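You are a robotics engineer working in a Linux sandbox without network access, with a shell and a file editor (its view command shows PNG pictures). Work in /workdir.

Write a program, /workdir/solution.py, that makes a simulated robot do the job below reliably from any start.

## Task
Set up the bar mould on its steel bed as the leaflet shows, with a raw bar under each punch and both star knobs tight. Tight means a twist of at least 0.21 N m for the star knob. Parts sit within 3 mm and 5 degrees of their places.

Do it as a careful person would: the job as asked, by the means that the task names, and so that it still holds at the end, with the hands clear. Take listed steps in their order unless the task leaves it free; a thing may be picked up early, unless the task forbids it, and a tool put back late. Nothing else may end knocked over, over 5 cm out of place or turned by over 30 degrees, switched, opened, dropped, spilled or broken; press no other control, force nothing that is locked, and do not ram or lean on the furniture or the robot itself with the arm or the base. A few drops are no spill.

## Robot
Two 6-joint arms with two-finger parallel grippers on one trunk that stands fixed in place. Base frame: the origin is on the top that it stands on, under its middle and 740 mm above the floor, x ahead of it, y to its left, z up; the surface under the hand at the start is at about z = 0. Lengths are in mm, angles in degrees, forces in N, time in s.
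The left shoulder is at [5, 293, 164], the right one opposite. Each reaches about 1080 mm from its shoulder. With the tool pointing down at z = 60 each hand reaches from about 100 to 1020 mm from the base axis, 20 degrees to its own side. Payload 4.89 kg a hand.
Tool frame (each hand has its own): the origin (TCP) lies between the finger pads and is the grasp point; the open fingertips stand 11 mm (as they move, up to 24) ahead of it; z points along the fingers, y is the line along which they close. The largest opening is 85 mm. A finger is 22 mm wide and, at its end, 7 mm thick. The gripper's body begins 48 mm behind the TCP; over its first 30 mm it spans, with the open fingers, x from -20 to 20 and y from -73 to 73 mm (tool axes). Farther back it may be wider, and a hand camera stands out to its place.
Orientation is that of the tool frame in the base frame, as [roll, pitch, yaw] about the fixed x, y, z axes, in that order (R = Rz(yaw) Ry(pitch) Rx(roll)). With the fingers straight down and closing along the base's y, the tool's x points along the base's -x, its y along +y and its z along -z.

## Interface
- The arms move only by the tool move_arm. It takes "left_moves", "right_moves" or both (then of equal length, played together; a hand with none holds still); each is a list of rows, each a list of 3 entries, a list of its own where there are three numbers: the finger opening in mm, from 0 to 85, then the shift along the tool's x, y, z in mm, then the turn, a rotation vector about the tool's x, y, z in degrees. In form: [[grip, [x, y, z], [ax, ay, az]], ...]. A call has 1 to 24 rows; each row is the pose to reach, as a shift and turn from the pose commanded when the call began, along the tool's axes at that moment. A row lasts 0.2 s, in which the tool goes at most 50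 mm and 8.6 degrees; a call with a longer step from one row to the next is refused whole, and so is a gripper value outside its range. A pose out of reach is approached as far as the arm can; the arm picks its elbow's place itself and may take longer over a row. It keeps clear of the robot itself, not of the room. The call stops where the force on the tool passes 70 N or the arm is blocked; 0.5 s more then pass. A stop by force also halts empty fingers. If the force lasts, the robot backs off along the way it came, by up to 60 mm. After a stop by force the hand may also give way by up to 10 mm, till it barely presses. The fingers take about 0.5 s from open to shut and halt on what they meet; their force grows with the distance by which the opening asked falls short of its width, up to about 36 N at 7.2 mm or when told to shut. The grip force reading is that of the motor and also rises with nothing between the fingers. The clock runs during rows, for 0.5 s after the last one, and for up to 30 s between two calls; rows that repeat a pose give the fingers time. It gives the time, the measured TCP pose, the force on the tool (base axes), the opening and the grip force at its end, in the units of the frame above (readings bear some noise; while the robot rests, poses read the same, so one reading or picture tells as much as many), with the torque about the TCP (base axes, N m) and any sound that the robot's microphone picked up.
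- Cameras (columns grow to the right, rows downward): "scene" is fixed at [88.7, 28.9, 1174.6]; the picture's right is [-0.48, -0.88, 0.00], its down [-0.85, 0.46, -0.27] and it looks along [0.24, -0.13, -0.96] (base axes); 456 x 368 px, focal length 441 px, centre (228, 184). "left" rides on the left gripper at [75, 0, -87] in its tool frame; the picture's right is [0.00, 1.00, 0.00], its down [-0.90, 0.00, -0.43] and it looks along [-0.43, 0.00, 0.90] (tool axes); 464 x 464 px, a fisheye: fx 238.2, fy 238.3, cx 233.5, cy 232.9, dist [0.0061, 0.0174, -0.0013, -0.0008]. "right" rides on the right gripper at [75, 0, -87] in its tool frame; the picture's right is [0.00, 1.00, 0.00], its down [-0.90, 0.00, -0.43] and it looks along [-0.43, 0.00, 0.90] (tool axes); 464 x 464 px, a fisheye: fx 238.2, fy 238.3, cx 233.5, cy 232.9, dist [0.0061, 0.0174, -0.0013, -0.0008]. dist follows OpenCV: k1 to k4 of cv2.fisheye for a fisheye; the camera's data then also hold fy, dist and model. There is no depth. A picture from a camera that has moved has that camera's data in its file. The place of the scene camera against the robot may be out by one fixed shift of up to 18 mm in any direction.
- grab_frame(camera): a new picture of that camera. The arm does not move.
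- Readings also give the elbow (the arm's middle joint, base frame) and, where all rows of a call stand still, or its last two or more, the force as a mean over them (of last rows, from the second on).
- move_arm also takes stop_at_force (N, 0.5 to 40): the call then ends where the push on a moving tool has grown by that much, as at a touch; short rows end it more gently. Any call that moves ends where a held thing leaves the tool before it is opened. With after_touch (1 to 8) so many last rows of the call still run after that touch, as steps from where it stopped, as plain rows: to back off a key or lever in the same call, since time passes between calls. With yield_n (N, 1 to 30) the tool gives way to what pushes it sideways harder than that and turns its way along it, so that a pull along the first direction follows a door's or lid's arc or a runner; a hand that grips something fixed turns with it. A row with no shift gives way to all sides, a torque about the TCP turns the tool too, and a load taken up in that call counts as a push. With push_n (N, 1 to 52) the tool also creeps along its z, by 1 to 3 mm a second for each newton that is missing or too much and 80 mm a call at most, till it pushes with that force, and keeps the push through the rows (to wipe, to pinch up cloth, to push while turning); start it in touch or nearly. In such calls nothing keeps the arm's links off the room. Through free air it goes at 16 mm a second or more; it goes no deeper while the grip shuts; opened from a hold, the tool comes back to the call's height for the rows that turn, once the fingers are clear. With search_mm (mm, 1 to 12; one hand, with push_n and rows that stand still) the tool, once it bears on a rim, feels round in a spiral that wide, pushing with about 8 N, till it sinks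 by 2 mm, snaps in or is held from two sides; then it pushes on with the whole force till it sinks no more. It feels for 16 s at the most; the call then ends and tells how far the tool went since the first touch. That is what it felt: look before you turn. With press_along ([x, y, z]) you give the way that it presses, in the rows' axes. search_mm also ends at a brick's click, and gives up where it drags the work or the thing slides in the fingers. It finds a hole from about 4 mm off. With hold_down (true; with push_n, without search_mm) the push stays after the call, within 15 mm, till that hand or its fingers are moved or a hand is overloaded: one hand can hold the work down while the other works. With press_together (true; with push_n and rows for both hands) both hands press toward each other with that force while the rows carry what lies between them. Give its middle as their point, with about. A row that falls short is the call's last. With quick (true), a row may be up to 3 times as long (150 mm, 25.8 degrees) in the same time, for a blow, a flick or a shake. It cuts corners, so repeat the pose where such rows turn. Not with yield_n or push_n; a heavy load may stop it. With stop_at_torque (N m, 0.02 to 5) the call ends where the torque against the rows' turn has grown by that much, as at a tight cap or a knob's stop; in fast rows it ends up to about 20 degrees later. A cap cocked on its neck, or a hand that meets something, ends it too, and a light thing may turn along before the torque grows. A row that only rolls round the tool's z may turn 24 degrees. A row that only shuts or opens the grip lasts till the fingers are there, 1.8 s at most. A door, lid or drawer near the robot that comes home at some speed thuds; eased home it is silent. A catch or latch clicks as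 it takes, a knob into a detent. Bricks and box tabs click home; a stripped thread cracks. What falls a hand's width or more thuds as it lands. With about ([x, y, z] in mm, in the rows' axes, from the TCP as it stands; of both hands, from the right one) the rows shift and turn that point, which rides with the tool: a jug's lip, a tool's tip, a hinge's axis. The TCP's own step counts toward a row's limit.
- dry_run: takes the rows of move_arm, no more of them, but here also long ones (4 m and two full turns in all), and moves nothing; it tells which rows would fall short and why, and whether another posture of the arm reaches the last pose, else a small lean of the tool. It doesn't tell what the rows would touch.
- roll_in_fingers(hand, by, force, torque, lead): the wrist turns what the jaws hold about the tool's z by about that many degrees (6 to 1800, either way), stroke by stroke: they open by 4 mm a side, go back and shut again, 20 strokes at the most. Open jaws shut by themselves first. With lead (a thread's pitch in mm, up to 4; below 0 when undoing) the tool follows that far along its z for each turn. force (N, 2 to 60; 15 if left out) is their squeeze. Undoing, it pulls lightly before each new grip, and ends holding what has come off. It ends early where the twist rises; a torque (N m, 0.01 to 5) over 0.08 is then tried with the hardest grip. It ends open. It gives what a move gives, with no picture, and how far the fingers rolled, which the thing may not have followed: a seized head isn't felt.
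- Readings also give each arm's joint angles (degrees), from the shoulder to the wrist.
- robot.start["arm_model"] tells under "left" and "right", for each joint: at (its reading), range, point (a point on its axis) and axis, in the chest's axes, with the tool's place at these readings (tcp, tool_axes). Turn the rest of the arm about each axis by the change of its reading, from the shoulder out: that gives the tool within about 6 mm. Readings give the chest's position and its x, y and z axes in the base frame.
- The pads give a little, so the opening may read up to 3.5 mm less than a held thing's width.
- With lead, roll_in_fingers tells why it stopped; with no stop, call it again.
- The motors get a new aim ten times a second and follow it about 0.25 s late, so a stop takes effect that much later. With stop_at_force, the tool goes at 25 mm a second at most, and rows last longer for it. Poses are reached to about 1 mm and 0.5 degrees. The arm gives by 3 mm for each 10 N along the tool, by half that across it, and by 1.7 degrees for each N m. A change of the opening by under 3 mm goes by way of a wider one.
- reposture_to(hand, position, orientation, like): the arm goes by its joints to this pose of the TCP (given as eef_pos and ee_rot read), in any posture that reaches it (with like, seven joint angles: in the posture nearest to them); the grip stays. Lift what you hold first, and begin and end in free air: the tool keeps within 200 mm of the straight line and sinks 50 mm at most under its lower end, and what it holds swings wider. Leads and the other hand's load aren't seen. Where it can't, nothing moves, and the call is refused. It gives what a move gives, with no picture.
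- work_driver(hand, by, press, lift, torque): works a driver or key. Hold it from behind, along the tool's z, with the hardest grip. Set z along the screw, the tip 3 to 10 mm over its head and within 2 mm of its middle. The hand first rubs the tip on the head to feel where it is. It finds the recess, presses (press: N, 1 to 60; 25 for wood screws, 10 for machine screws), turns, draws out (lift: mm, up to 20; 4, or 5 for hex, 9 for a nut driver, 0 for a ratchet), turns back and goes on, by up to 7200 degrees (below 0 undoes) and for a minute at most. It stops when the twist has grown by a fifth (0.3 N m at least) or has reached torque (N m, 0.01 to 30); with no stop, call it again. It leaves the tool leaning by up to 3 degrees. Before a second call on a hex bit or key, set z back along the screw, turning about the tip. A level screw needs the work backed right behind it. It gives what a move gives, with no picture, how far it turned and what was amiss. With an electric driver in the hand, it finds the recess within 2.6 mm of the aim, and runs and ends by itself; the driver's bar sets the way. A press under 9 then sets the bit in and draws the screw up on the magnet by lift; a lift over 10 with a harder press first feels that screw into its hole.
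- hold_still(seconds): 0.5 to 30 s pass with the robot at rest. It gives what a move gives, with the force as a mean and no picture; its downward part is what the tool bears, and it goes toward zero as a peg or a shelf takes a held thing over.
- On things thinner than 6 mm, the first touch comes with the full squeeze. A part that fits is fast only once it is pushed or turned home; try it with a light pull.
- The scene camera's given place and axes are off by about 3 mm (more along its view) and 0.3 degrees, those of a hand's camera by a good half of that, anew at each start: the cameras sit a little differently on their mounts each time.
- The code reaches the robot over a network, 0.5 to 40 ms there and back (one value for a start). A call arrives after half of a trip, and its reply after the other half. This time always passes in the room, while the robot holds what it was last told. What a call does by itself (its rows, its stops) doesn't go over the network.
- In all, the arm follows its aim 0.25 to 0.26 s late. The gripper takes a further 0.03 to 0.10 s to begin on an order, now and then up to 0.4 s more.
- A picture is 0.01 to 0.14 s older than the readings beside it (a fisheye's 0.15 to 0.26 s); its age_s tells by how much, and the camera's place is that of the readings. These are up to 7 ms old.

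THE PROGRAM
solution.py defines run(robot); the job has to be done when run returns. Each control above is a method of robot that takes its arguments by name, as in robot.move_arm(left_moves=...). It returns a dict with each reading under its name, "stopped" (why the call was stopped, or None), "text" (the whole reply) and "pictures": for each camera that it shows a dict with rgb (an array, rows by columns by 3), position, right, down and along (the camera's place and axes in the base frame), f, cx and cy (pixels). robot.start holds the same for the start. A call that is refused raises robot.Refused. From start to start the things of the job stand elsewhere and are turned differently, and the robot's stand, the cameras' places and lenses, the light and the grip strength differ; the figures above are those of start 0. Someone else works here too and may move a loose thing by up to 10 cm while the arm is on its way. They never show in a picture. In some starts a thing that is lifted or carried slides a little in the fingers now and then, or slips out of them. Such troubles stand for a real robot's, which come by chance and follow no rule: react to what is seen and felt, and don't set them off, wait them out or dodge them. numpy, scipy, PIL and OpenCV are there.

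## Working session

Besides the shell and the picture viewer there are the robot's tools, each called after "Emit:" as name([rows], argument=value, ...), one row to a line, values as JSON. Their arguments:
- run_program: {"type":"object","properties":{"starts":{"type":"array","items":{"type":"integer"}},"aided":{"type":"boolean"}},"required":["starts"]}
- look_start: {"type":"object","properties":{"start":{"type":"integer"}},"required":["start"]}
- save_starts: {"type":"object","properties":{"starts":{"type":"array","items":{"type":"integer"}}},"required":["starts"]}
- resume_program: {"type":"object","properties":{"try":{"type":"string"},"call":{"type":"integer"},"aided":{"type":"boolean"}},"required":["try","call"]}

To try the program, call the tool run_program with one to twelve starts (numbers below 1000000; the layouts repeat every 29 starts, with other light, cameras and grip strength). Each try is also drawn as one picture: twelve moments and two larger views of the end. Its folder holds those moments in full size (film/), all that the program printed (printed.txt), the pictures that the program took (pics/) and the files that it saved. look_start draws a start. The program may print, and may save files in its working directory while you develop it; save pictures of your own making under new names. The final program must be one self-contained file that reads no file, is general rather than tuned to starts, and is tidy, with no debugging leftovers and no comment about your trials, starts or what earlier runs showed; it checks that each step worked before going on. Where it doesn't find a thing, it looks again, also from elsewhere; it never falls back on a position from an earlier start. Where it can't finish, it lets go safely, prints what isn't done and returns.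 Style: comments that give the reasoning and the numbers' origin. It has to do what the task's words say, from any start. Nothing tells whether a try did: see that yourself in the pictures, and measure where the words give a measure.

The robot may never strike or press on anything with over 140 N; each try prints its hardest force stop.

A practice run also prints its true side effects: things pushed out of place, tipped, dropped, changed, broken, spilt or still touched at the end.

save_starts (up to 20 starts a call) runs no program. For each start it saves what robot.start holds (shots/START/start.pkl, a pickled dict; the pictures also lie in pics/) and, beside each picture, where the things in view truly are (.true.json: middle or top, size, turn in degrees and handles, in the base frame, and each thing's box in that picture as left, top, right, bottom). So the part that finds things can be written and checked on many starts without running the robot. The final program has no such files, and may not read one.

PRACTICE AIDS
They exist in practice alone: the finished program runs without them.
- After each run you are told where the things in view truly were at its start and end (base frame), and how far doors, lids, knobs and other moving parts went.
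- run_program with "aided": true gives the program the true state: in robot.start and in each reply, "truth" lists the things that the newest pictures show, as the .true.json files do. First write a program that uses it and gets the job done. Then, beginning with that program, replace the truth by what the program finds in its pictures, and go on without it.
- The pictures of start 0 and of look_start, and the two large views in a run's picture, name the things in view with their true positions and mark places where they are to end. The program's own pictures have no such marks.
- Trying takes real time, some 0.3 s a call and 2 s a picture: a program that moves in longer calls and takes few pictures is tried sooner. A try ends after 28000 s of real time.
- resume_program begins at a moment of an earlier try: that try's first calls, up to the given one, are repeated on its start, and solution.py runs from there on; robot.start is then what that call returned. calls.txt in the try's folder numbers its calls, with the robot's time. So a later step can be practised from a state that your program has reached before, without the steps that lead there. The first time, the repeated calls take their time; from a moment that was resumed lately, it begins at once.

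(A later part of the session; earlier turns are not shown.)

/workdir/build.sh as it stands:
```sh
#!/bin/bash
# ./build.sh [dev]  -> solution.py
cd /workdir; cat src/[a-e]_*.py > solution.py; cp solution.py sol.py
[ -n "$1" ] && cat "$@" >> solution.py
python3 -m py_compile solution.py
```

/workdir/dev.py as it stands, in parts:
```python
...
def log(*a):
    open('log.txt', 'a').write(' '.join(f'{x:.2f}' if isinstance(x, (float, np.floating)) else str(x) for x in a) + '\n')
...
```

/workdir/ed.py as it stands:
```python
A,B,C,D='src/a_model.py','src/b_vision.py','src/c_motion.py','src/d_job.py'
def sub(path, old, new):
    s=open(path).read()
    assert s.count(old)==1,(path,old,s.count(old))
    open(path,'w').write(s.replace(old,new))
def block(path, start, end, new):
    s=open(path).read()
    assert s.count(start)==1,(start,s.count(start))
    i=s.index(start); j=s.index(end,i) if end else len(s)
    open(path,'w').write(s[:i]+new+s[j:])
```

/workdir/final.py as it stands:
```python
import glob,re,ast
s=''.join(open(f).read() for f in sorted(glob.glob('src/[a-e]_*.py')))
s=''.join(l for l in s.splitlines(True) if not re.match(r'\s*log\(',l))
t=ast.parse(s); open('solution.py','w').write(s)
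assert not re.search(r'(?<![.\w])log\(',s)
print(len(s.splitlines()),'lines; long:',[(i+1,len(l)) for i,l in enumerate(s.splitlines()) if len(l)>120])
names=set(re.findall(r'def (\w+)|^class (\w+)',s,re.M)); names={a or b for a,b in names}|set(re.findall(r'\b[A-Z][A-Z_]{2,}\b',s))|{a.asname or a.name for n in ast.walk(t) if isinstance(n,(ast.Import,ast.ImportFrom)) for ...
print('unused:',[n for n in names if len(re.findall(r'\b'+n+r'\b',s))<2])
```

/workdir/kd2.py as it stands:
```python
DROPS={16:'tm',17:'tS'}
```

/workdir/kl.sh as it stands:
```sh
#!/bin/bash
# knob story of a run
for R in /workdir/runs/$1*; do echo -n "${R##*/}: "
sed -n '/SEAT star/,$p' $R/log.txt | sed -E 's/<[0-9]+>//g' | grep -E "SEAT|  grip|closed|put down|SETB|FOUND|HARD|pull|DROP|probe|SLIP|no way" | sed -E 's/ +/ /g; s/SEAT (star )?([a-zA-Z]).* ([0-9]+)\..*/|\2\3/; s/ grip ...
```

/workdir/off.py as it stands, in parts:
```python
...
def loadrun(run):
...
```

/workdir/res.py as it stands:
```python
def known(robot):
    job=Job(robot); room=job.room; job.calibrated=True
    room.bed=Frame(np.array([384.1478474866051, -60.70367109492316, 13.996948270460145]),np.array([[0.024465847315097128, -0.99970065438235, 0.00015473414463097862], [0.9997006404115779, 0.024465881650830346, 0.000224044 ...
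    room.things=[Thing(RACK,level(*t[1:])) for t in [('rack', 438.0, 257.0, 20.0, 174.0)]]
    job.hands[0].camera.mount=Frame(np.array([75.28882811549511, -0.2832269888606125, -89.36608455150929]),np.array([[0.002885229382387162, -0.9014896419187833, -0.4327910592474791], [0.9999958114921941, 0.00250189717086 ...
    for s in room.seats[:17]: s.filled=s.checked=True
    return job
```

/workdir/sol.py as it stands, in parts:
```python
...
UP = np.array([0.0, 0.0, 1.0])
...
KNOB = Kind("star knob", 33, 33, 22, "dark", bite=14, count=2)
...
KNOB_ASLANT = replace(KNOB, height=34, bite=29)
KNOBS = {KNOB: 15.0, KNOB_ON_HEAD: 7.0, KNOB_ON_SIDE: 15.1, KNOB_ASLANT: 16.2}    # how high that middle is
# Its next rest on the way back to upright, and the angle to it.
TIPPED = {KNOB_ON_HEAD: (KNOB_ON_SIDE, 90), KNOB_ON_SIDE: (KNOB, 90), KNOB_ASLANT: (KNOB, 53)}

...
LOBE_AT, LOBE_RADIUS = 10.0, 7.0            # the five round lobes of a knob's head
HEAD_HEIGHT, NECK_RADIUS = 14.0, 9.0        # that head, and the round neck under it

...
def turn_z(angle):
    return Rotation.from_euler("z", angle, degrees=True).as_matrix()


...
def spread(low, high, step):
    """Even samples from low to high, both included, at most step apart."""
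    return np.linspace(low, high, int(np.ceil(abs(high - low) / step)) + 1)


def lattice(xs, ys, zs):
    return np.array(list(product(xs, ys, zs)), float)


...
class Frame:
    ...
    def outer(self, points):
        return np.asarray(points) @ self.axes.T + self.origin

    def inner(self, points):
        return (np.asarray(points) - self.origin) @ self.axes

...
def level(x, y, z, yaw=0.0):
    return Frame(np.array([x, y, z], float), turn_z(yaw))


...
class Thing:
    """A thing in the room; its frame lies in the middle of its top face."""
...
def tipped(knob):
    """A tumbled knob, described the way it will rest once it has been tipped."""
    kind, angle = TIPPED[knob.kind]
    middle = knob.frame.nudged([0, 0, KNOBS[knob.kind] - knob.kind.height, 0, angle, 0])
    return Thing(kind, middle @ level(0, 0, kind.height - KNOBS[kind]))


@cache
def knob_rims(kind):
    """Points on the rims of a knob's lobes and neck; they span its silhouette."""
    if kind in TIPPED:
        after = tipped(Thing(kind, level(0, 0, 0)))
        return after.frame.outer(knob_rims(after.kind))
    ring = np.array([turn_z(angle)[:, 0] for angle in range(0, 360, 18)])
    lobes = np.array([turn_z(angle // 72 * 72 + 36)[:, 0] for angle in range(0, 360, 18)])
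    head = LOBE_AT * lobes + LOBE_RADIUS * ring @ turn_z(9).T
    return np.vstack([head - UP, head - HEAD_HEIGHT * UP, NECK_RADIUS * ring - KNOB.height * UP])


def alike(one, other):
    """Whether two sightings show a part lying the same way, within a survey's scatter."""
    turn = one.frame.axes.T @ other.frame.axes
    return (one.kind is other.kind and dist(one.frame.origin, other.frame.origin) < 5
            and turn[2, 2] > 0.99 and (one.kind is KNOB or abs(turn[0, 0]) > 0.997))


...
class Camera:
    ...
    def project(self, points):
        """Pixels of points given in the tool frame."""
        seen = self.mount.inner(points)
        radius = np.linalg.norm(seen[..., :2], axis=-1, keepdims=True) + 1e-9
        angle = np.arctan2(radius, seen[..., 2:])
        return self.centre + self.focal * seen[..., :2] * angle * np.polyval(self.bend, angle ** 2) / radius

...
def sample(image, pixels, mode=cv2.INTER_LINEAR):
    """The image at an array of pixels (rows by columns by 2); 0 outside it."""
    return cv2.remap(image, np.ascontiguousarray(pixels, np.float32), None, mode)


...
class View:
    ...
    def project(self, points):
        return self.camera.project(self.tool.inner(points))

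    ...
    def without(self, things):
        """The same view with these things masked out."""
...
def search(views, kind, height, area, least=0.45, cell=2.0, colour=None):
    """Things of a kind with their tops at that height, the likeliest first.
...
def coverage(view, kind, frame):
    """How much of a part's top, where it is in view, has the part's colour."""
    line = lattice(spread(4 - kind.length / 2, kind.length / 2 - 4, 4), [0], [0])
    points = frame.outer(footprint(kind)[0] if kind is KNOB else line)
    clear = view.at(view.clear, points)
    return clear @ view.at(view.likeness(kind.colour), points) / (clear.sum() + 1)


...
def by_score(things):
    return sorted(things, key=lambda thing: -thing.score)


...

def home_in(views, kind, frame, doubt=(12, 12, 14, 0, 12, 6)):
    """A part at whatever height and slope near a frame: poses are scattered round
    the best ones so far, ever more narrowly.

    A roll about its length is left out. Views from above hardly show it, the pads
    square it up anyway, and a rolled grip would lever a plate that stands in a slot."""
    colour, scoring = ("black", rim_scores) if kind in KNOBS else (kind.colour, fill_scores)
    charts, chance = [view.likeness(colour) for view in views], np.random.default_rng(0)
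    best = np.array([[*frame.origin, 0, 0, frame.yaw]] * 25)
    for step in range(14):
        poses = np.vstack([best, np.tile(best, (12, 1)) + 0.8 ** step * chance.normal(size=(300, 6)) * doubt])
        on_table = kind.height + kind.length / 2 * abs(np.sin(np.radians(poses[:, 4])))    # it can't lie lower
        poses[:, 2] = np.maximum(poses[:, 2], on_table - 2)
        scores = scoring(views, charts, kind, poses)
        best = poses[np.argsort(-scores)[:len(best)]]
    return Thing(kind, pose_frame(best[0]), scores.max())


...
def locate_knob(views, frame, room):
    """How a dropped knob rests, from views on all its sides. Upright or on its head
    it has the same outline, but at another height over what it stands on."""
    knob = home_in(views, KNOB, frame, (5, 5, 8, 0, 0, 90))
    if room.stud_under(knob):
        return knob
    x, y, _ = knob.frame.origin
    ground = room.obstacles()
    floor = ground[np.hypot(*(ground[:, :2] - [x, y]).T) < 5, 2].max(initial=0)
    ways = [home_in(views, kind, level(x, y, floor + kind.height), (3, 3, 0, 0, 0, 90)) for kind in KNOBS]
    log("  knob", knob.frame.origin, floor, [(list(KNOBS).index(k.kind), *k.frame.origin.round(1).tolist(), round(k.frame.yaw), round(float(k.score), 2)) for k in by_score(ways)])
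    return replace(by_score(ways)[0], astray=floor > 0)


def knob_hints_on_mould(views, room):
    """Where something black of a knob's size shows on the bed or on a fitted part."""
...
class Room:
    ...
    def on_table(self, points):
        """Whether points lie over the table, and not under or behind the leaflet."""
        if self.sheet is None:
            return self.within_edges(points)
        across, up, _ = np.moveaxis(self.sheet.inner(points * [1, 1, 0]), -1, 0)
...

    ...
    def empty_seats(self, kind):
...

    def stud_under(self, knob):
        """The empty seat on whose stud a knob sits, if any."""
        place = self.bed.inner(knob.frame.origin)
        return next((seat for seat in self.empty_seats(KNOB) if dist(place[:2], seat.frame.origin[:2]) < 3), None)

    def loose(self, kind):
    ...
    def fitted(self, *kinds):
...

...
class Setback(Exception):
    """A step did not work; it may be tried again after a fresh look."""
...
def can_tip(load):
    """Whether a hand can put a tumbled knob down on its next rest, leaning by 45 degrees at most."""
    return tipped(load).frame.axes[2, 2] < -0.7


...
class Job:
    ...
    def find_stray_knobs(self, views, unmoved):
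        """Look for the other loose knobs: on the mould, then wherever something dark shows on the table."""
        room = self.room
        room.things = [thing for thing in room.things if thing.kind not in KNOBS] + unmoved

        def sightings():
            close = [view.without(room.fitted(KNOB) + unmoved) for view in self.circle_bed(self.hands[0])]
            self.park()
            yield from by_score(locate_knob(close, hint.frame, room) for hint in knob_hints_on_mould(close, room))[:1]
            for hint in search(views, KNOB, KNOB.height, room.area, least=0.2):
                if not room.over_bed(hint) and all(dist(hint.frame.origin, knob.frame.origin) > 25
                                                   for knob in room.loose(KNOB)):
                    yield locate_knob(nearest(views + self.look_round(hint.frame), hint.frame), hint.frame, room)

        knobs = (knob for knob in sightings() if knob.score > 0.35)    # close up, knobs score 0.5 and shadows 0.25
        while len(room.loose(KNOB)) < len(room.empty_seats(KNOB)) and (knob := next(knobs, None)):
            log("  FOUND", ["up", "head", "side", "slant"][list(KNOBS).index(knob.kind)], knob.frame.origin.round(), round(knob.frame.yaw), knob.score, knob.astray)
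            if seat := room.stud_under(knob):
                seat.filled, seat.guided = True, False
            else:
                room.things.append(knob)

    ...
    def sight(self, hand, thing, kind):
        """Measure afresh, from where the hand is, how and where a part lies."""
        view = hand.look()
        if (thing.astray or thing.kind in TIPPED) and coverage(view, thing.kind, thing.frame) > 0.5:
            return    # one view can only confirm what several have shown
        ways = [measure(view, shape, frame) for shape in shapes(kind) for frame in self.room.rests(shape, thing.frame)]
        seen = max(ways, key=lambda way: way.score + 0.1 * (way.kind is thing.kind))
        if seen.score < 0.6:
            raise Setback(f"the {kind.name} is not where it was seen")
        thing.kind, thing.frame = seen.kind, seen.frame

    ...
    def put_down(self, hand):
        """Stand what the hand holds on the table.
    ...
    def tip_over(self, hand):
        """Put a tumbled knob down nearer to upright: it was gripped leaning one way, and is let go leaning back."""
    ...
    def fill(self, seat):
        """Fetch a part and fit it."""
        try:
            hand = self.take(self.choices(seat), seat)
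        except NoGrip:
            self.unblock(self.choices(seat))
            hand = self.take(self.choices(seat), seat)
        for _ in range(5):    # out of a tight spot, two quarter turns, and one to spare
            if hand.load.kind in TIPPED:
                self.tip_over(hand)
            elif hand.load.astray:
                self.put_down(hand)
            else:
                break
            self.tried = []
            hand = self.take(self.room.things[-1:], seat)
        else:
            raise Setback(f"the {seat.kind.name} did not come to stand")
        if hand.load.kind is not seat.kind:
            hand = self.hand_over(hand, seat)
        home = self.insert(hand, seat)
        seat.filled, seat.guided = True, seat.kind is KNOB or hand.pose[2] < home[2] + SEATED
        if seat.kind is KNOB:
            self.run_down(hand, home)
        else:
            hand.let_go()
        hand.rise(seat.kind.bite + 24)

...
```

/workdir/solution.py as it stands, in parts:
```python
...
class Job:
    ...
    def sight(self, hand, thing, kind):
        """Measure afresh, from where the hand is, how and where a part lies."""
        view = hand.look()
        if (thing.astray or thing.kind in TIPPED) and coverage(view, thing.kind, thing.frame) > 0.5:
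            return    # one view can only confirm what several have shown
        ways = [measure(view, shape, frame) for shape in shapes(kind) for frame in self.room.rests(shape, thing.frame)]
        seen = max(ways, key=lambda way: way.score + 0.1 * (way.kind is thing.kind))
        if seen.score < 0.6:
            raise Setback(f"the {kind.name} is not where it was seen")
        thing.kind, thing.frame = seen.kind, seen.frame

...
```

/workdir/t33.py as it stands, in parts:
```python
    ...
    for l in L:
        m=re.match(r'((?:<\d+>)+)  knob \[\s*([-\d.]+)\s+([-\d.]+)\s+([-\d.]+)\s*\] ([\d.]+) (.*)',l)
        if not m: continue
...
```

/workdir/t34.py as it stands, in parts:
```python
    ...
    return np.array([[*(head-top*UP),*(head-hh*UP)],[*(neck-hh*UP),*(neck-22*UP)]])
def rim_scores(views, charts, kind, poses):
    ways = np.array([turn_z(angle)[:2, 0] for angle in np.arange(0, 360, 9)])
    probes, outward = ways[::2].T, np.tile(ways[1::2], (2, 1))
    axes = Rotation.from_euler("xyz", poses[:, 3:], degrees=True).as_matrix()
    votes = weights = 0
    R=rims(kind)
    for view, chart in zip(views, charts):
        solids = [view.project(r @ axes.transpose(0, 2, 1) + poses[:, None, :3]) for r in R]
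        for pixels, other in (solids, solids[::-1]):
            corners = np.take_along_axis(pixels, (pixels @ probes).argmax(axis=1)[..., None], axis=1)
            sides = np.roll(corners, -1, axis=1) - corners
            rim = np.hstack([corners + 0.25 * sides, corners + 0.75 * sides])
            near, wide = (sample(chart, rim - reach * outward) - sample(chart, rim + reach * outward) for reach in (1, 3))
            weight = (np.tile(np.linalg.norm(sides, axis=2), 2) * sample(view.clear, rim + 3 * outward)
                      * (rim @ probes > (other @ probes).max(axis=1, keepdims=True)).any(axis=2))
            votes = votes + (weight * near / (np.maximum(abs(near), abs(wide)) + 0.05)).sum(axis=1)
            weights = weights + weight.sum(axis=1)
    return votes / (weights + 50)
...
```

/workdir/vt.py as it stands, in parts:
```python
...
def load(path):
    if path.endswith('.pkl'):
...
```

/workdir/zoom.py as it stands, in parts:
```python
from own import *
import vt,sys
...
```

```bash
cd /workdir && cat > e.py <<'E'
from ed import *
sub(A,"HEAD_HEIGHT, NECK_RADIUS = 14.0, 9.0 ","HEAD_HEIGHT, NECK_RADIUS = 12.5, 9.0 ")
s=open(A).read(); a=s.index("@cache\ndef knob_rims"); b=s.index("def alike")
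s=s[:a]+'''@cache
def knob_solids(kind, spin):
    """Points on the rims of a knob's head, and on those of its neck; spin turns it about its bore."""
    if kind in TIPPED:
        after = tipped(Thing(kind, level(0, 0, 0)))
        return after.frame.outer(knob_solids(after.kind, spin))
    ring = np.array([turn_z(spin + angle)[:, 0] for angle in range(9, 360, 18)])
    lobes = np.array([turn_z(spin + angle)[:, 0] for angle in range(36, 360, 72)]).repeat(4, axis=0)
    head, neck = LOBE_AT * lobes + (LOBE_RADIUS - 0.3) * ring, NECK_RADIUS * ring    # blur trims the corners
    return np.array([[*(head - 0.5 * UP), *(head - HEAD_HEIGHT * UP)],
                     [*(neck - HEAD_HEIGHT * UP), *(neck - KNOB.height * UP)]])


'''+s[b:]; open(A,'w').write(s)
s=open(B).read(); a=s.index("def rim_scores"); b=s.index("def home_in")
s=s[:a]+'''def silhouette(solid, other):
    """Points on the outlines of many pictures of a convex solid, their outward directions,
    and the lengths that they stand for: none where the other solid covers them."""
    ways = np.array([turn_z(angle)[:2, 0] for angle in range(0, 360, 9)])
    probes = ways[::2].T
    corners = np.take_along_axis(solid, (solid @ probes).argmax(axis=1)[..., None], axis=1)
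    sides = np.roll(corners, -1, axis=1) - corners
    points = np.hstack([corners + 0.25 * sides, corners + 0.75 * sides])
    bare = (points @ probes > (other @ probes).max(axis=1, keepdims=True)).any(axis=2)
    return points, np.tile(ways[1::2], (2, 1)), bare * np.tile(np.linalg.norm(sides, axis=2), 2)


def rim_scores(views, charts, kind, poses):
    """For many poses of a knob at once: how much of the charts' fall round it
    lies within a pixel of its silhouette."""
    axes, scores = Rotation.from_euler("xyz", poses[:, 3:], degrees=True).as_matrix().transpose(0, 2, 1), []
    for spin in (0, 36):    # tumbled, it may have a lobe or a gap on top
        votes = weights = 0
        for view, chart in zip(views, charts):
            head, neck = (view.project(solid @ axes + poses[:, None, :3]) for solid in knob_solids(kind, spin))
            for rim, outward, length in (silhouette(head, neck), silhouette(neck, head)):
                near, wide = (sample(chart, rim - far * outward) - sample(chart, rim + far * outward) for far in (1, 3))
                weight = length * sample(view.clear, rim + 3 * outward)
                votes = votes + (weight * near / (np.maximum(abs(near), abs(wide)) + 0.05)).sum(axis=1)
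                weights = weights + weight.sum(axis=1)
        scores.append(votes / (weights + 50))    # about half an outline: glimpses count less
    return np.max(scores, axis=0)


'''+s[b:]; open(B,'w').write(s)
sub(B,"floor = ground[np.hypot(*(ground[:, :2] - [x, y]).T) < 5, 2].max(initial=0)","floor = ground[room.on_table(ground) & (np.hypot(*(ground[:, :2] - [x, y]).T) < 5), 2].max(initial=0)")
sub(A,"KNOB_ON_SIDE: 15.1, KNOB_ASLANT: 16.2}","KNOB_ON_SIDE: 16.0, KNOB_ASLANT: 16.6}")
sub(A,"KNOB_ASLANT: (KNOB, 53)","KNOB_ASLANT: (KNOB, 56)")
E
PYTHONPATH=. python3 e.py && ./build.sh dev.py && cat > t37.py <<'E'
from zoom import *
import re
# on-mould searches of run 051
K=list(KNOBS); sol.log=lambda *a:None
for st in eval(sys.argv[1]):
    room,V=loadrun(f'051_start{st}'); L=open(f'runs/051_start{st}/log.txt').read().split('\n')
    for s in room.seats[:16]: s.filled=True
    n=0
    for j,l in enumerate(L):
        if 'pull' in l and float(l.split()[-1].strip(']') or l.split()[-2])<-4 and not room.seats[16].filled: room.seats[16].filled=True
        m=re.match(r'((?:<\d+>)+)  knob',l)
        if m and L[j-1].count('stock star') and n<5:
            n+=1
            vs=[V[int(i)].without(room.fitted(KNOB)) for i in re.findall(r'\d+',m[1])]; t=time.time()
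            old=[x for x in L[j:j+6] if 'FOUND' in x]
            r=by_score(locate_knob(vs,h.frame,room) for h in knob_hints_on_mould(vs,room))
            print(st,vs[0].n,[(K.index(k.kind),*k.frame.origin.round().astype(int).tolist(),round(k.frame.yaw),round(float(k.score),2)) for k in r[:2]],round(time.time()-t),old[0][8:50] if old else '',flush=True)
E
(OMP_NUM_THREADS=1 timeout 570 python3 t37.py "(82,86,93)" > v/a.txt 2>&1 &  OMP_NUM_THREADS=1 timeout 570 python3 t37.py "(91,94,95)" > v/b.txt 2>&1; wait); cat v/a.txt v/b.txt
```

```text
82 119 [(3, 470, -77, 48, 0, 0.27), (0, 317, 4, 72, -102, 0.25)] 17 side [ 345. -143.   32.] 110 0.38 False
82 149 [(1, 378, 6, 94, 119, 0.37), (3, 470, -79, 48, 0, 0.27)] 17 head [378.   6.  94.] -134 0.46 True
82 184 [(0, 473, 4, 74, 78, 0.29), (0, 464, -70, 36, -39, 0.24)] 23 side [ 345. -143.   32.] 110 0.38 False
82 231 [(3, 470, -77, 48, 1, 0.27), (3, 377, 93, 78, 90, 0.26)] 28 slant [ 361. -223.   34.] 47 0.52 False
82 268 [(0, 471, 4, 100, -12, 0.58), (2, 375, 93, 76, -169, 0.26)] 19 up [471.   4. 101.] -46 0.57 False
86 118 [(1, 396, -206, 22, 37, 0.46), (3, 486, -141, 48, 0, 0.23)] 26 head [ 396. -205.   22.] 1 0.66 False
86 146 [(2, 380, -120, 90, -94, 0.55), (2, 397, -200, 32, 88, 0.36)] 22 side [ 380. -121.   90.] -96 0.40 True
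86 173 [(3, 395, -201, 34, 162, 0.36), (3, 487, -147, 48, 2, 0.27)] 20 head [ 396. -206.   22.] -71 0.67 False
86 212 [(0, 486, -66, 72, 117, 0.27), (3, 486, -145, 48, 2, 0.27)] 20 
86 239 [(0, 485, -65, 73, 7, 0.27), (3, 486, -145, 48, 11, 0.24)] 24 
91 120 [(1, 372, 161, 66, -44, 0.27), (0, 347, 77, 73, 92, 0.26)] 13 side [ 299. -192.   32.] -36 0.38 False
91 152 [(3, 429, 73, 106, -5, 0.38), (0, 346, 79, 71, 102, 0.26)] 16 slant [429.  74. 106.] -1 0.39 True
91 177 [(3, 429, 73, 106, -6, 0.36), (1, 371, 162, 66, 99, 0.27)] 22 slant [429.  74. 106.] -1 0.38 True
91 202 [(1, 372, 163, 66, 97, 0.28), (2, 499, 126, 46, 175, 0.21)] 23 up [ 411. -271.   22.] -43 0.60 False
91 234 [(0, 497, 53, 100, 0, 0.5), (1, 372, 163, 66, -119, 0.27)] 20 up [498.  53. 100.] -4 0.54 False
94 119 [(0, 360, 18, 74, 47, 0.26), (2, 509, -40, 46, -176, 0.24)] 13 head [ 284. -148.   22.] -110 0.44 False
94 162 [(0, 464, 103, 80, -21, 0.4), (0, 360, 19, 74, -21, 0.26)] 20 side [461. 102.  90.] 153 0.39 True
94 193 [(3, 519, -49, 48, 5, 0.26), (3, 519, -49, 48, 5, 0.25)] 19 slant [ 265. -206.   34.] 95 0.37 False
94 231 [(0, 512, 33, 100, -84, 0.5), (2, 509, -40, 46, -180, 0.26)] 21 up [512.  33. 100.] -84 0.47 False
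95 121 [(0, 322, 74, 74, -35, 0.29), (3, 471, -11, 48, -1, 0.27)] 21 side [ 421. -244.   32.] 107 0.38 False
95 152 [(1, 510, -42, 22, 121, 0.72), (0, 321, 71, 73, 28, 0.28)] 25 head [510. -41.  22.] 47 0.58 False
```

```bash
cd /workdir && cat > e.py <<'E'
from ed import *
sub(C,"""        place = self.bed.inner(knob.frame.origin)
        return next((seat for seat in self.empty_seats(KNOB) if dist(place[:2], seat.frame.origin[:2]) < 3), None)
""","""        for seat in self.empty_seats(KNOB):
            x, y, z = (self.bed @ seat.frame).inner(knob.frame.origin)
            if np.hypot(x, y) < 3 and z > -6:
                return seat
        return None
""")
sub(D,"""            yield from by_score(locate_knob(close, hint.frame, room) for hint in knob_hints_on_mould(close, room))[:1]
""","""            found = [locate_knob(close, hint.frame, room) for hint in knob_hints_on_mould(close, room)]
            yield from by_score(filter(room.over_bed, found))[:1]
""")
sub(D,"knob.score > 0.35)    # close up, knobs score 0.5 and shadows 0.25","knob.score > 0.33)    # knobs score 0.36 or more, shadows under 0.3")
sub(D,"""            if hand.load.kind in TIPPED:
                self.tip_over(hand)
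            elif hand.load.astray:
                self.put_down(hand)
            else:
                break
""","""            if not hand.load.astray and hand.load.kind not in TIPPED:
                break
            if seat.kind is KNOB:
                self.tip_over(hand)
            else:
                self.put_down(hand)
""")
sub(D,"    return tipped(load).frame.axes[2, 2] < -0.7","    return load.kind in TIPPED and tipped(load).frame.axes[2, 2] < -0.7")
E
PYTHONPATH=. python3 e.py && python3 final.py && echo "DROPS={16:'tm',17:'mt'}" > kd2.py && ./build.sh dev.py kd.py kd2.py
```

```text
2011 lines; long: []
unused: ['run', 'BORDER_CONSTANT', 'INTER_CUBIC', 'MORPH_CLOSE', '__matmul__', 'INTER_LINEAR']
```

Emit:
run_program(starts=[86,92,93,95,96,97])

```text
start 86: the program ran to its end; ended at 1931 s after 1271 calls; force stops 0; side effects: none; picture: runs/052_start86/film.png
truly, at the start (base frame, mm): steel mould bed middle [408.0, -68.0, 41.0], turned -87.0 degrees; slotted end block middle [146.0, 39.0, 15.0], turned -37.0 degrees; slotted end block middle [149.0, 198.0, 15.0], turned 42.0 degrees; brass divider middle [357.0, 222.0, 23.0], turned -101.0 degrees; brass divider middle [394.0, 215.0, 23.0], turned -101.0 degrees; brass divider middle [432.0, 207.0, 23.0], turned -101.0 degrees; thick side wall middle [291.0, 203.0, 15.0], turned 96.0 degrees; thick side wall middle [506.0, 192.0, 23.0], turned -101.0 degrees; raw paste bar middle [166.0, -260.0, 6.0], turned 114.0 degrees; wooden punch middle [539.0, -127.0, 16.0], turned -93.0 degrees; raw paste bar middle [234.0, -346.0, 6.0], turned -93.0 degrees; wooden punch middle [602.0, -388.0, 16.0], turned 121.0 degrees; raw paste bar middle [285.0, -315.0, 6.0],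 turned -87.0 degrees; wooden punch middle [521.0, -339.0, 16.0], turned -88.0 degrees; raw paste bar middle [394.0, -360.0, 6.0], turned -90.0 degrees; wooden punch middle [446.0, -355.0, 16.0], turned -94.0 degrees
truly, at the end (base frame, mm): steel mould bed middle [408.0, -68.0, 41.0], turned -87.0 degrees; slotted end block middle [403.0, 27.0, 29.0], turned 93.0 degrees; slotted end block middle [414.0, -163.0, 29.0], turned -87.0 degrees; brass divider middle [431.0, -67.0, 29.0], turned -87.0 degrees; brass divider middle [409.0, -68.0, 29.0], turned -87.0 degrees; brass divider middle [386.0, -70.0, 29.0], turned -87.0 degrees; thick side wall middle [456.0, -66.0, 29.0], turned 93.0 degrees; thick side wall middle [361.0, -71.0, 29.0], turned -87.0 degrees; wooden punch middle [374.0, -70.0, 42.0], turned -87.0 degrees; wooden punch middle [397.0, -69.0, 42.0], turned 93.0 degrees; wooden punch middle [442.0, -67.0, 42.0], turned -87.0 degrees; wooden punch middle [420.0, -68.0, 42.0], turned -87.0 degrees; red clamp bar middle [408.0, -69.0, 65.0], turned 93.0 degrees; star knob middle [483.0, -64.0, 83.0], turned -1.0 degrees; star knob middle [333.0, -72.0, 83.0], turned 152.0 degrees
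Setback: forced drop
Setback: forced drop
Setback: forced drop
Setback: forced drop
The mould is set up; its knobs withstand 0.41 and 0.36 N m.

start 92: the program ran to its end; ended at 2507 s after 1569 calls; force stops 0; side effects: none; picture: runs/052_start92/film.png
truly, at the start (base frame, mm): steel mould bed middle [431.0, 9.0, 41.0], turned -85.0 degrees; slotted end block middle [178.0, 254.0, 15.0], turned 165.0 degrees; slotted end block middle [266.0, 366.0, 15.0], turned 172.0 degrees; brass divider middle [353.0, 281.0, 23.0], turned -95.0 degrees; brass divider middle [391.0, 278.0, 23.0], turned -95.0 degrees; brass divider middle [428.0, 275.0, 23.0], turned -95.0 degrees; thick side wall middle [606.0, 333.0, 15.0], turned -83.0 degrees; thick side wall middle [504.0, 269.0, 23.0], turned -95.0 degrees; raw paste bar middle [205.0, -276.0, 6.0], turned -97.0 degrees; wooden punch middle [347.0, -220.0, 16.0], turned 86.0 degrees; raw paste bar middle [259.0, -262.0, 6.0], turned -93.0 degrees; wooden punch middle [416.0, -271.0, 16.0], turned -107.0 degrees; raw paste bar middle [299.0, -255.0, 6.0], turned -90.0 degrees; wooden punch middle [477.0, -251.0, 16.0], turned -91.0 degrees; raw paste bar middle [91.0, -92.0, 6.0], turned 100.0 degrees; wooden punch middle [627.0, -328.0, 16.0], turned 161.0 degrees
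truly, at the end (base frame, mm): steel mould bed middle [430.0, 9.0, 41.0], turned -85.0 degrees; slotted end block middle [422.0, 104.0, 29.0], turned 95.0 degrees; slotted end block middle [439.0, -86.0, 29.0], turned -85.0 degrees; brass divider middle [408.0, 7.0, 29.0], turned -85.0 degrees; brass divider middle [431.0, 8.0, 29.0], turned -85.0 degrees; thick side wall middle [478.0, 14.0, 29.0], turned -85.0 degrees; thick side wall middle [383.0, 5.0, 29.0], turned -85.0 degrees; wooden punch middle [419.0, 9.0, 42.0], turned 95.0 degrees; wooden punch middle [464.0, 12.0, 42.0], turned -85.0 degrees; wooden punch middle [442.0, 10.0, 42.0], turned -85.0 degrees; wooden punch middle [397.0, 7.0, 42.0], turned 95.0 degrees; red clamp bar middle [431.0, 8.0, 65.0], turned -85.0 degrees; star knob middle [553.0, 27.0, 16.0], turned -148.0 degrees; star knob middle [356.0, 2.0, 83.0], turned -24.0 degrees
Setback: the fingers met something beside the raw bar
Setback: forced drop
Setback: forced drop
Setback: no star knob was found within reach
Setback: no star knob was found within reach
Setback: no star knob was found within reach
Setback: no star knob was found within reach
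Setback: no star knob was found within reach
Setback: no star knob was found within reach
Setback: no star knob was found within reach
Setback: no star knob was found within reach
Not done: fitting star knob
Not done: tightening the star knobs.

start 93: the program ran to its end; ended at 3226 s after 1925 calls; force stops 0; side effects: none; picture: runs/052_start93/film.png
truly, at the start (base frame, mm): steel mould bed middle [446.0, 32.0, 41.0], turned -93.0 degrees; slotted end block middle [249.0, 241.0, 15.0], turned 31.0 degrees; slotted end block middle [116.0, 293.0, 15.0], turned 81.0 degrees; brass divider middle [348.0, 291.0, 23.0], turned -86.0 degrees; brass divider middle [386.0, 294.0, 23.0], turned -86.0 degrees; brass divider middle [424.0, 296.0, 23.0], turned -86.0 degrees; thick side wall middle [462.0, 299.0, 23.0], turned -86.0 degrees; thick side wall middle [500.0, 301.0, 23.0], turned -86.0 degrees; raw paste bar middle [153.0, -295.0, 6.0], turned 68.0 degrees; wooden punch middle [396.0, -250.0, 16.0], turned -82.0 degrees; raw paste bar middle [232.0, -164.0, 6.0], turned -86.0 degrees; wooden punch middle [443.0, -205.0, 16.0], turned -90.0 degrees; raw paste bar middle [293.0, -239.0, 6.0], turned -93.0 degrees; wooden punch middle [487.0, -227.0, 16.0], turned -97.0 degrees; raw paste bar middle [338.0, -215.0, 6.0], turned -94.0 degrees; wooden punch middle [601.0, -310.0, 16.0], turned 81.0 degrees
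truly, at the end (base frame, mm): steel mould bed middle [445.0, 32.0, 41.0], turned -93.0 degrees; slotted end block middle [451.0, 127.0, 29.0], turned 87.0 degrees; slotted end block middle [440.0, -63.0, 29.0], turned -93.0 degrees; brass divider middle [445.0, 32.0, 29.0], turned -93.0 degrees; brass divider middle [468.0, 30.0, 29.0], turned -93.0 degrees; brass divider middle [423.0, 33.0, 29.0], turned -93.0 degrees; thick side wall middle [493.0, 30.0, 29.0], turned -93.0 degrees; thick side wall middle [398.0, 35.0, 29.0], turned -93.0 degrees; wooden punch middle [412.0, 35.0, 42.0], turned -94.0 degrees; wooden punch middle [457.0, 32.0, 42.0], turned -93.0 degrees; wooden punch middle [434.0, 33.0, 42.0], turned -93.0 degrees; wooden punch middle [480.0, 31.0, 42.0], turned 87.0 degrees; red clamp bar middle [446.0, 32.0, 64.0], turned -93.0 degrees; star knob middle [520.0, 27.0, 82.0], turned 100.0 degrees; star knob middle [370.0, 36.0, 83.0], turned -72.0 degrees
Setback: the raw bar slid in the fingers
Setback: forced drop
Setback: forced drop
Setback: forced drop
Setback: forced drop
Setback: the star knob did not go in
Setback: the star knob slipped out of the fingers
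Setback: no star knob was found within reach
Setback: the star knob did not go in
The mould is set up; its knobs withstand 0.38 and 0.51 N m.

start 95: the program ran to its end; ended at 1933 s after 1294 calls; force stops 0; side effects: none; picture: runs/052_start95/film.png
truly, at the start (base frame, mm): steel mould bed middle [399.0, 72.0, 41.0], turned -91.0 degrees; slotted end block middle [153.0, 217.0, 15.0], turned 59.0 degrees; slotted end block middle [307.0, 281.0, 15.0], turned -11.0 degrees; brass divider middle [370.0, 338.0, 23.0], turned -88.0 degrees; brass divider middle [408.0, 339.0, 23.0], turned -88.0 degrees; brass divider middle [446.0, 341.0, 23.0], turned -88.0 degrees; thick side wall middle [484.0, 342.0, 23.0], turned -88.0 degrees; thick side wall middle [522.0, 344.0, 23.0], turned -88.0 degrees; raw paste bar middle [209.0, -207.0, 6.0], turned -85.0 degrees; wooden punch middle [410.0, -170.0, 16.0], turned -53.0 degrees; raw paste bar middle [251.0, -202.0, 6.0], turned -87.0 degrees; wooden punch middle [156.0, -272.0, 16.0], turned -98.0 degrees; raw paste bar middle [303.0, -226.0, 6.0], turned -80.0 degrees; wooden punch middle [500.0, -230.0, 16.0], turned -87.0 degrees; raw paste bar middle [117.0, -39.0, 6.0], turned -108.0 degrees; wooden punch middle [617.0, -304.0, 16.0], turned 59.0 degrees
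truly, at the end (base frame, mm): steel mould bed middle [399.0, 71.0, 41.0], turned -91.0 degrees; slotted end block middle [397.0, -24.0, 29.0], turned -91.0 degrees; slotted end block middle [401.0, 167.0, 29.0], turned 89.0 degrees; brass divider middle [399.0, 71.0, 29.0], turned -91.0 degrees; brass divider middle [422.0, 70.0, 29.0], turned -91.0 degrees; brass divider middle [376.0, 73.0, 29.0], turned -91.0 degrees; thick side wall middle [446.0, 72.0, 29.0], turned -91.0 degrees; thick side wall middle [352.0, 73.0, 29.0], turned -91.0 degrees; wooden punch middle [433.0, 71.0, 42.0], turned -91.0 degrees; wooden punch middle [365.0, 71.0, 42.0], turned -91.0 degrees; wooden punch middle [410.0, 71.0, 42.0], turned -91.0 degrees; wooden punch middle [388.0, 71.0, 42.0], turned 89.0 degrees; red clamp bar middle [398.0, 70.0, 65.0], turned 89.0 degrees; star knob middle [324.0, 72.0, 82.0], turned -47.0 degrees; star knob middle [474.0, 70.0, 83.0], turned 168.0 degrees
Setback: forced drop
Setback: forced drop
Setback: forced drop
Setback: forced drop
The mould is set up; its knobs withstand 0.40 and 0.28 N m.

start 96: the program ran to its end; ended at 2326 s after 1488 calls; force stops 0; side effects: none; picture: runs/052_start96/film.png
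truly, at the start (base frame, mm): steel mould bed middle [429.0, -76.0, 41.0], turned -78.0 degrees; slotted end block middle [136.0, 83.0, 15.0], turned -23.0 degrees; slotted end block middle [234.0, 187.0, 15.0], turned 92.0 degrees; brass divider middle [374.0, 280.0, 23.0], turned -108.0 degrees; brass divider middle [410.0, 268.0, 23.0], turned -108.0 degrees; brass divider middle [446.0, 257.0, 23.0], turned -108.0 degrees; thick side wall middle [482.0, 245.0, 23.0], turned -108.0 degrees; thick side wall middle [519.0, 234.0, 23.0], turned -108.0 degrees; raw paste bar middle [70.0, -158.0, 6.0], turned 114.0 degrees; wooden punch middle [389.0, -308.0, 16.0], turned -87.0 degrees; raw paste bar middle [237.0, -278.0, 6.0], turned -103.0 degrees; wooden punch middle [440.0, -309.0, 16.0], turned -95.0 degrees; raw paste bar middle [304.0, -340.0, 6.0], turned -90.0 degrees; wooden punch middle [498.0, -307.0, 16.0], turned -89.0 degrees; raw paste bar middle [346.0, -305.0, 6.0], turned -90.0 degrees; wooden punch middle [539.0, -340.0, 16.0], turned -88.0 degrees
truly, at the end (base frame, mm): steel mould bed middle [429.0, -76.0, 41.0], turned -78.0 degrees; slotted end block middle [410.0, 17.0, 29.0], turned 102.0 degrees; slotted end block middle [448.0, -170.0, 29.0], turned -78.0 degrees; brass divider middle [429.0, -77.0, 29.0], turned -78.0 degrees; brass divider middle [451.0, -72.0, 29.0], turned -78.0 degrees; brass divider middle [407.0, -81.0, 29.0], turned -78.0 degrees; thick side wall middle [382.0, -86.0, 29.0], turned -78.0 degrees; thick side wall middle [475.0, -67.0, 29.0], turned -78.0 degrees; wooden punch middle [440.0, -73.0, 42.0], turned -78.0 degrees; wooden punch middle [418.0, -78.0, 42.0], turned -78.0 degrees; wooden punch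 middle [395.0, -82.0, 42.0], turned -78.0 degrees; wooden punch middle [463.0, -69.0, 42.0], turned -78.0 degrees; red clamp bar middle [429.0, -75.0, 65.0], turned 102.0 degrees; star knob middle [502.0, -61.0, 82.0], turned -98.0 degrees; star knob middle [355.0, -92.0, 83.0], turned 172.0 degrees
Setback: the fingers missed the end block
Setback: forced drop
Setback: forced drop
Setback: the star knob is not where it was seen
Setback: forced drop
Setback: the star knob is not where it was seen
Setback: forced drop
The mould is set up; its knobs withstand 0.41 and 0.49 N m.

start 97: the program ran to its end; ended at 3139 s after 1974 calls; force stops 0; side effects: none; picture: runs/052_start97/film.png
truly, at the start (base frame, mm): steel mould bed middle [352.0, -77.0, 41.0], turned -90.0 degrees; slotted end block middle [109.0, 224.0, 15.0], turned -156.0 degrees; slotted end block middle [198.0, 164.0, 15.0], turned -5.0 degrees; brass divider middle [327.0, 207.0, 23.0], turned -62.0 degrees; brass divider middle [360.0, 225.0, 23.0], turned -62.0 degrees; brass divider middle [394.0, 243.0, 23.0], turned -62.0 degrees; thick side wall middle [427.0, 261.0, 23.0], turned -62.0 degrees; thick side wall middle [461.0, 279.0, 23.0], turned -62.0 degrees; raw paste bar middle [149.0, -304.0, 6.0], turned -90.0 degrees; wooden punch middle [484.0, -124.0, 16.0], turned -92.0 degrees; raw paste bar middle [213.0, -289.0, 6.0], turned -74.0 degrees; wooden punch middle [364.0, -346.0, 16.0], turned -83.0 degrees; raw paste bar middle [59.0, -188.0, 6.0], turned 135.0 degrees; wooden punch middle [433.0, -314.0, 16.0], turned -80.0 degrees; raw paste bar middle [289.0, -400.0, 6.0], turned 79.0 degrees; wooden punch middle [485.0, -317.0, 16.0], turned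 -91.0 degrees
truly, at the end (base frame, mm): steel mould bed middle [351.0, -78.0, 41.0], turned -90.0 degrees; slotted end block middle [352.0, -173.0, 29.0], turned -90.0 degrees; slotted end block middle [351.0, 18.0, 29.0], turned 90.0 degrees; brass divider middle [374.0, -76.0, 29.0], turned -90.0 degrees; brass divider middle [351.0, -77.0, 29.0], turned -90.0 degrees; brass divider middle [329.0, -78.0, 29.0], turned -90.0 degrees; thick side wall middle [399.0, -76.0, 29.0], turned -90.0 degrees; thick side wall middle [304.0, -77.0, 29.0], turned -90.0 degrees; wooden punch middle [318.0, -77.0, 42.0], turned -90.0 degrees; wooden punch middle [340.0, -77.0, 42.0], turned -90.0 degrees; wooden punch middle [386.0, -78.0, 42.0], turned -90.0 degrees; wooden punch middle [363.0, -76.0, 42.0], turned -90.0 degrees; red clamp bar middle [352.0, -77.0, 64.0], turned -90.0 degrees; star knob middle [276.0, -78.0, 82.0], turned -99.0 degrees; star knob middle [426.0, -77.0, 82.0], turned 92.0 degrees
Setback: forced drop
Setback: forced drop
Setback: forced drop
Setback: forced drop
Setback: the star knob did not go in
Setback: the star knob slipped out of the fingers
Setback: the fingers missed the star knob
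Setback: no star knob was found within reach
Setback: the fingers missed the star knob
The mould is set up; its knobs withstand 0.35 and 0.45 N m.
```

```bash
cd /workdir && for s in 92 93 96 97; do ./kl.sh 052_start$s; done; grep twist runs/052_start95/log.txt | sed -E 's/<[0-9]+>//g' | tr '\n' ' '
```

```text
052_start92: |k807 gl(250,197,35,p-0)w32.8 DROPt FOUND head [ 311. -243. 22.] -10 0.61|k934 gr(322,-244,26,p-45)w33.1 put(210,-185,-0.06) gr(235,-208,27,p45)w33.1 put(200,-188,0.05) gr(198,-200,35,p0)w32.8 DROPm FOUND side [551. 30. 32.] 122 0.48|k1268 gr(49,195,35,p-0)w32.7 p-8.2|k1383 !no star knob was found within reach FOUND side [551. 30. 32.] 119 0.48|k1502 !no star knob was found within reach FOUND side [551. 30. 32.] 123 0.51|k1671 !no star knob was found within reach FOUND side [551. 30. 32.] 121 0.46|k1841 !no star knob was found within reach FOUND side [551. 30. 32.] 122 0.47|k2011 !no star knob was found within reach FOUND side [552. 30. 32.] 120 0.43|k2178 !no star knob was found within reach FOUND side [551. 30. 32.] 123 0.47|k2340 !no star knob was found within reach FOUND side [551. 30. 32.] 123 0.48|k2507 !no star knob was found within reach|D2507
052_start93: |k813 gr(149,-151,35,p0)w32.6 DROPt FOUND slant [ 344. -241. 34.] 108 0.49|k963 gr(343,-242,35,p-0)w33.8 DROPm FOUND slant [127. -41. 34.] -31 0.50|k1159 gr(133,-44,30,p28)w33.2 put(200,-67,0.43) gr(199,-76,35,p-0)w33.1 p-6.7|k1332 gr(96,177,35,p-0)w32.7 DROPm FOUND up [373. 30. 116.] -171 0.63 True|k1430 gl(373,30,129,p0)w32.7 put(300,0,-0.29) gr(299,-0,35,p0)w33.0 DROPt FOUND slant [ 352. -244. 34.] -30 0.51|k1707 gr(348,-242,35,p0)w34.2 p0.4 p0.8 p0.2 p1.2 p-0.4 p-0.8 p-0.3 !star knob did not go in put(450,-125,0.4) FOUND slant [ 453. -125. 34.] -32 0.51|k2078 gr(452,-125,35,p0)w33.5 p1.4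 SLIP !star knob slipped out of the fingers FOUND slant [545. -22. 34.] -73 0.38|k2302 !no star knob was found within reach FOUND up [545. -21. 22.] -34 0.37|k2477 gl(545,-22,39,p0)w31.7 p0. p-0.5 p1. p-0.8 p-0.2 p-0.5 p0.1 p0.5 !star knob did not go in put(450,-125,-2.5) FOUND head [ 449. -132. 22.] -141 0.55|k2879 gr(438,-139,26,p45)w32.6 put(294,-150,-0.13) gr(263,-149,27,p45)w32.8 put(211,-200,-0.09) gr(200,-200,35,p0)w32.8 p-8.2|t3120|D3226
052_start96: |k771 gr(165,-144,35,p0)w32.4 DROPt FOUND head [ 207. -252. 22.] 31 0.64|k915 gr(217,-245,26,p-45)w32.8 put(235,-210,0.18) gr(259,-233,27,p45)w33.0 put(225,-212,-0.28) gr(224,-224,35,p-0)w32.8 DROPm FOUND side [ 469. -111. 90.] -85 0.58 True|k1189 !star knob is not where it was seen FOUND side [ 469. -111. 90.] -84 0.56 True|k1335 gr(470,-123,85,p-45)w32.9 put(291,-116,0.21) gr(299,-125,35,p0)w32.9 p-6.7|k1519 gr(221,-152,35,p0)w32.8 DROPm FOUND slant [ 425. -107. 92.] 23 0.34 True|k1602 !star knob is not where it was seen FOUND up [ 413. -111. 80.] 118 0.50 True|k1737 gr(413,-111,97,p0)w33.8 put(300,-124,-0.25) gr(301,-123,35,p-0)w33.2 DROPt FOUND side [ 449. -319. 32.] 39 0.66|k2002 gr(458,-311,27,p-45)w33.0 put(317,-217,0.56) gr(324,-225,35,p-0)w32.8 p-8.5|t2179|D2325
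052_start97: |k745 gr(76,-81,35,p-0)w32.7 DROPt FOUND head [ 303. -266. 22.] 17 0.67|k876 gr(124,33,35,p0)w32.9 DROPm FOUND side [ 160. -126. 32.] 106 0.64 FOUND head [ 303. -266. 22.] -127 0.66|k1082 gr(156,-113,27,p45)w32.7 put(211,-200,-0.26) gr(199,-200,35,p0)w32.7 p-11.2|k1259 gl(295,-275,26,p45)w32.5 put(200,-94,0.02) gr(200,-62,27,p45)w32.7 put(200,38,0.05) gl(200,51,35,p0)w32.9 DROPm FOUND slant [219. 120. 34.] 104 0.55|k1517 gr(219,119,35,p0)w31.9 DROPt FOUND head [ 266. -387. 22.] 6 0.67|k1702 gr(279,-385,26,p45)w32.7 put(239,89,0.11) gl(226,74,35,p0)w35.4 !star knob did not go in put(474,-225,-0.1) FOUND side [ 475. -225. 32.] -168 0.64|k2013 gr(478,-224,26,p0)w33.0 put(478,-247,-0.3) gr(466,-258,27,p45)w32.7 SLIP !star knob slipped out of the fingers FOUND side [ 502. -152. 32.] -72 0.63|k2237 gr(498,-140,46,p-20)w0.0 !fingers missed the star knob FOUND side [ 505. -159. 32.] -107 0.62|k2416 !no star knob was found within reach FOUND side [ 505. -159. 32.] -108 0.62|k2573 gr(503,-162,46,p20)w28.9 !fingers missed the star knob FOUND head [ 494. -190. 22.] -5 0.62|k2743 gr(489,-189,25,p0)w32.9 put(370,-250,-0.2) gr(387,-250,26,p-45)w32.7 put(186,-136,-0.35) gr(209,-159,27,p45)w32.9 put(200,-188,-0.35) gr(200,-200,35,p-0)w32.4 p-10.4|t3031|D3139
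  twist 14 0.05 0.22   twist 14 0.15 0.16   twist 1 0.40 0.40   twist 14 0.28 0.36 
```

```bash
cd /workdir && cat > e.py <<'E'
from ed import *
sub(B,'''    line = lattice(spread(4 - kind.length / 2, kind.length / 2 - 4, 4), [0], [0])
    points =''','''    line = lattice(spread(4 - kind.length / 2, kind.length / 2 - 4, 4), [0], [0])
    if kind in TIPPED:    # it has no top to speak of: the line goes across the middle of its head
        line = line @ turn_z(90) + (KNOBS[kind] - kind.height) * UP
    points =''')
sub(D,"""        if seen.score < 0.6:
            raise Setback(f"the {kind.name} is not where""","""        if seen.score < 0.6 or thing.kind in TIPPED:
            raise Setback(f"the {kind.name} is not where""")
E
PYTHONPATH=. python3 e.py && ./build.sh dev.py && cat > t38.py <<'E'
from zoom import *
import re
K=list(KNOBS)
for st in (86,93,96,97):
    room,V=loadrun(f'052_start{st}'); L=open(f'runs/052_start{st}/log.txt').read().split('\n'); known=[]; out=[]
    for l in L:
        m=re.search(r'  knob \[.*?\] [\d.]+ (.*)',l)
        if m:
            k,x,y,z,yaw,s=eval(m[1])[0]
            if s>0.33: known.append(Thing(K[k],level(x,y,z,yaw)))
        m=re.search(r'<(\d+)>  sight star knob \[\s*([-\d.]+)\s+([-\d.]+)',l)
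        if m:
            t=[t for t in known if dist(t.frame.origin[:2],(float(m[2]),float(m[3])))<25]
            if t and t[-1].kind in TIPPED: out.append((K.index(t[-1].kind),round(t[-1].frame.origin[2]),round(float(coverage(V[int(m[1])],t[-1].kind,t[-1].frame)),2)))
    print(st,out)
E
OMP_NUM_THREADS=1 timeout 570 python3 t38.py
```

```text
86 []
93 [(3, 34, 0.62), (3, 34, 0.65), (3, 34, 0.67), (3, 34, 0.85)]
96 [(2, 90, 0.49), (3, 92, 0.66)]
97 [(3, 34, 0.63), (3, 34, 0.89), (2, 32, 0.86), (2, 32, 0.88)]
```

```bash
cd /workdir && cat > e.py <<'E'
from ed import *
sub(D,"coverage(view, thing.kind, thing.frame) > 0.5:","coverage(view, thing.kind, thing.frame) > 0.4:")
E
PYTHONPATH=. python3 e.py && ./build.sh dev.py && python3 final.py && cp solution.py final_053.py && rm -rf src_053 && cp -r src src_053 && grep -n "log(\|open(\|pickle\|time\." solution.py
```

```text
2013 lines; long: []
unused: ['MORPH_CLOSE', 'INTER_LINEAR', 'INTER_CUBIC', '__matmul__', 'run', 'BORDER_CONSTANT']
389:        logs = np.log(self.balanced)
```

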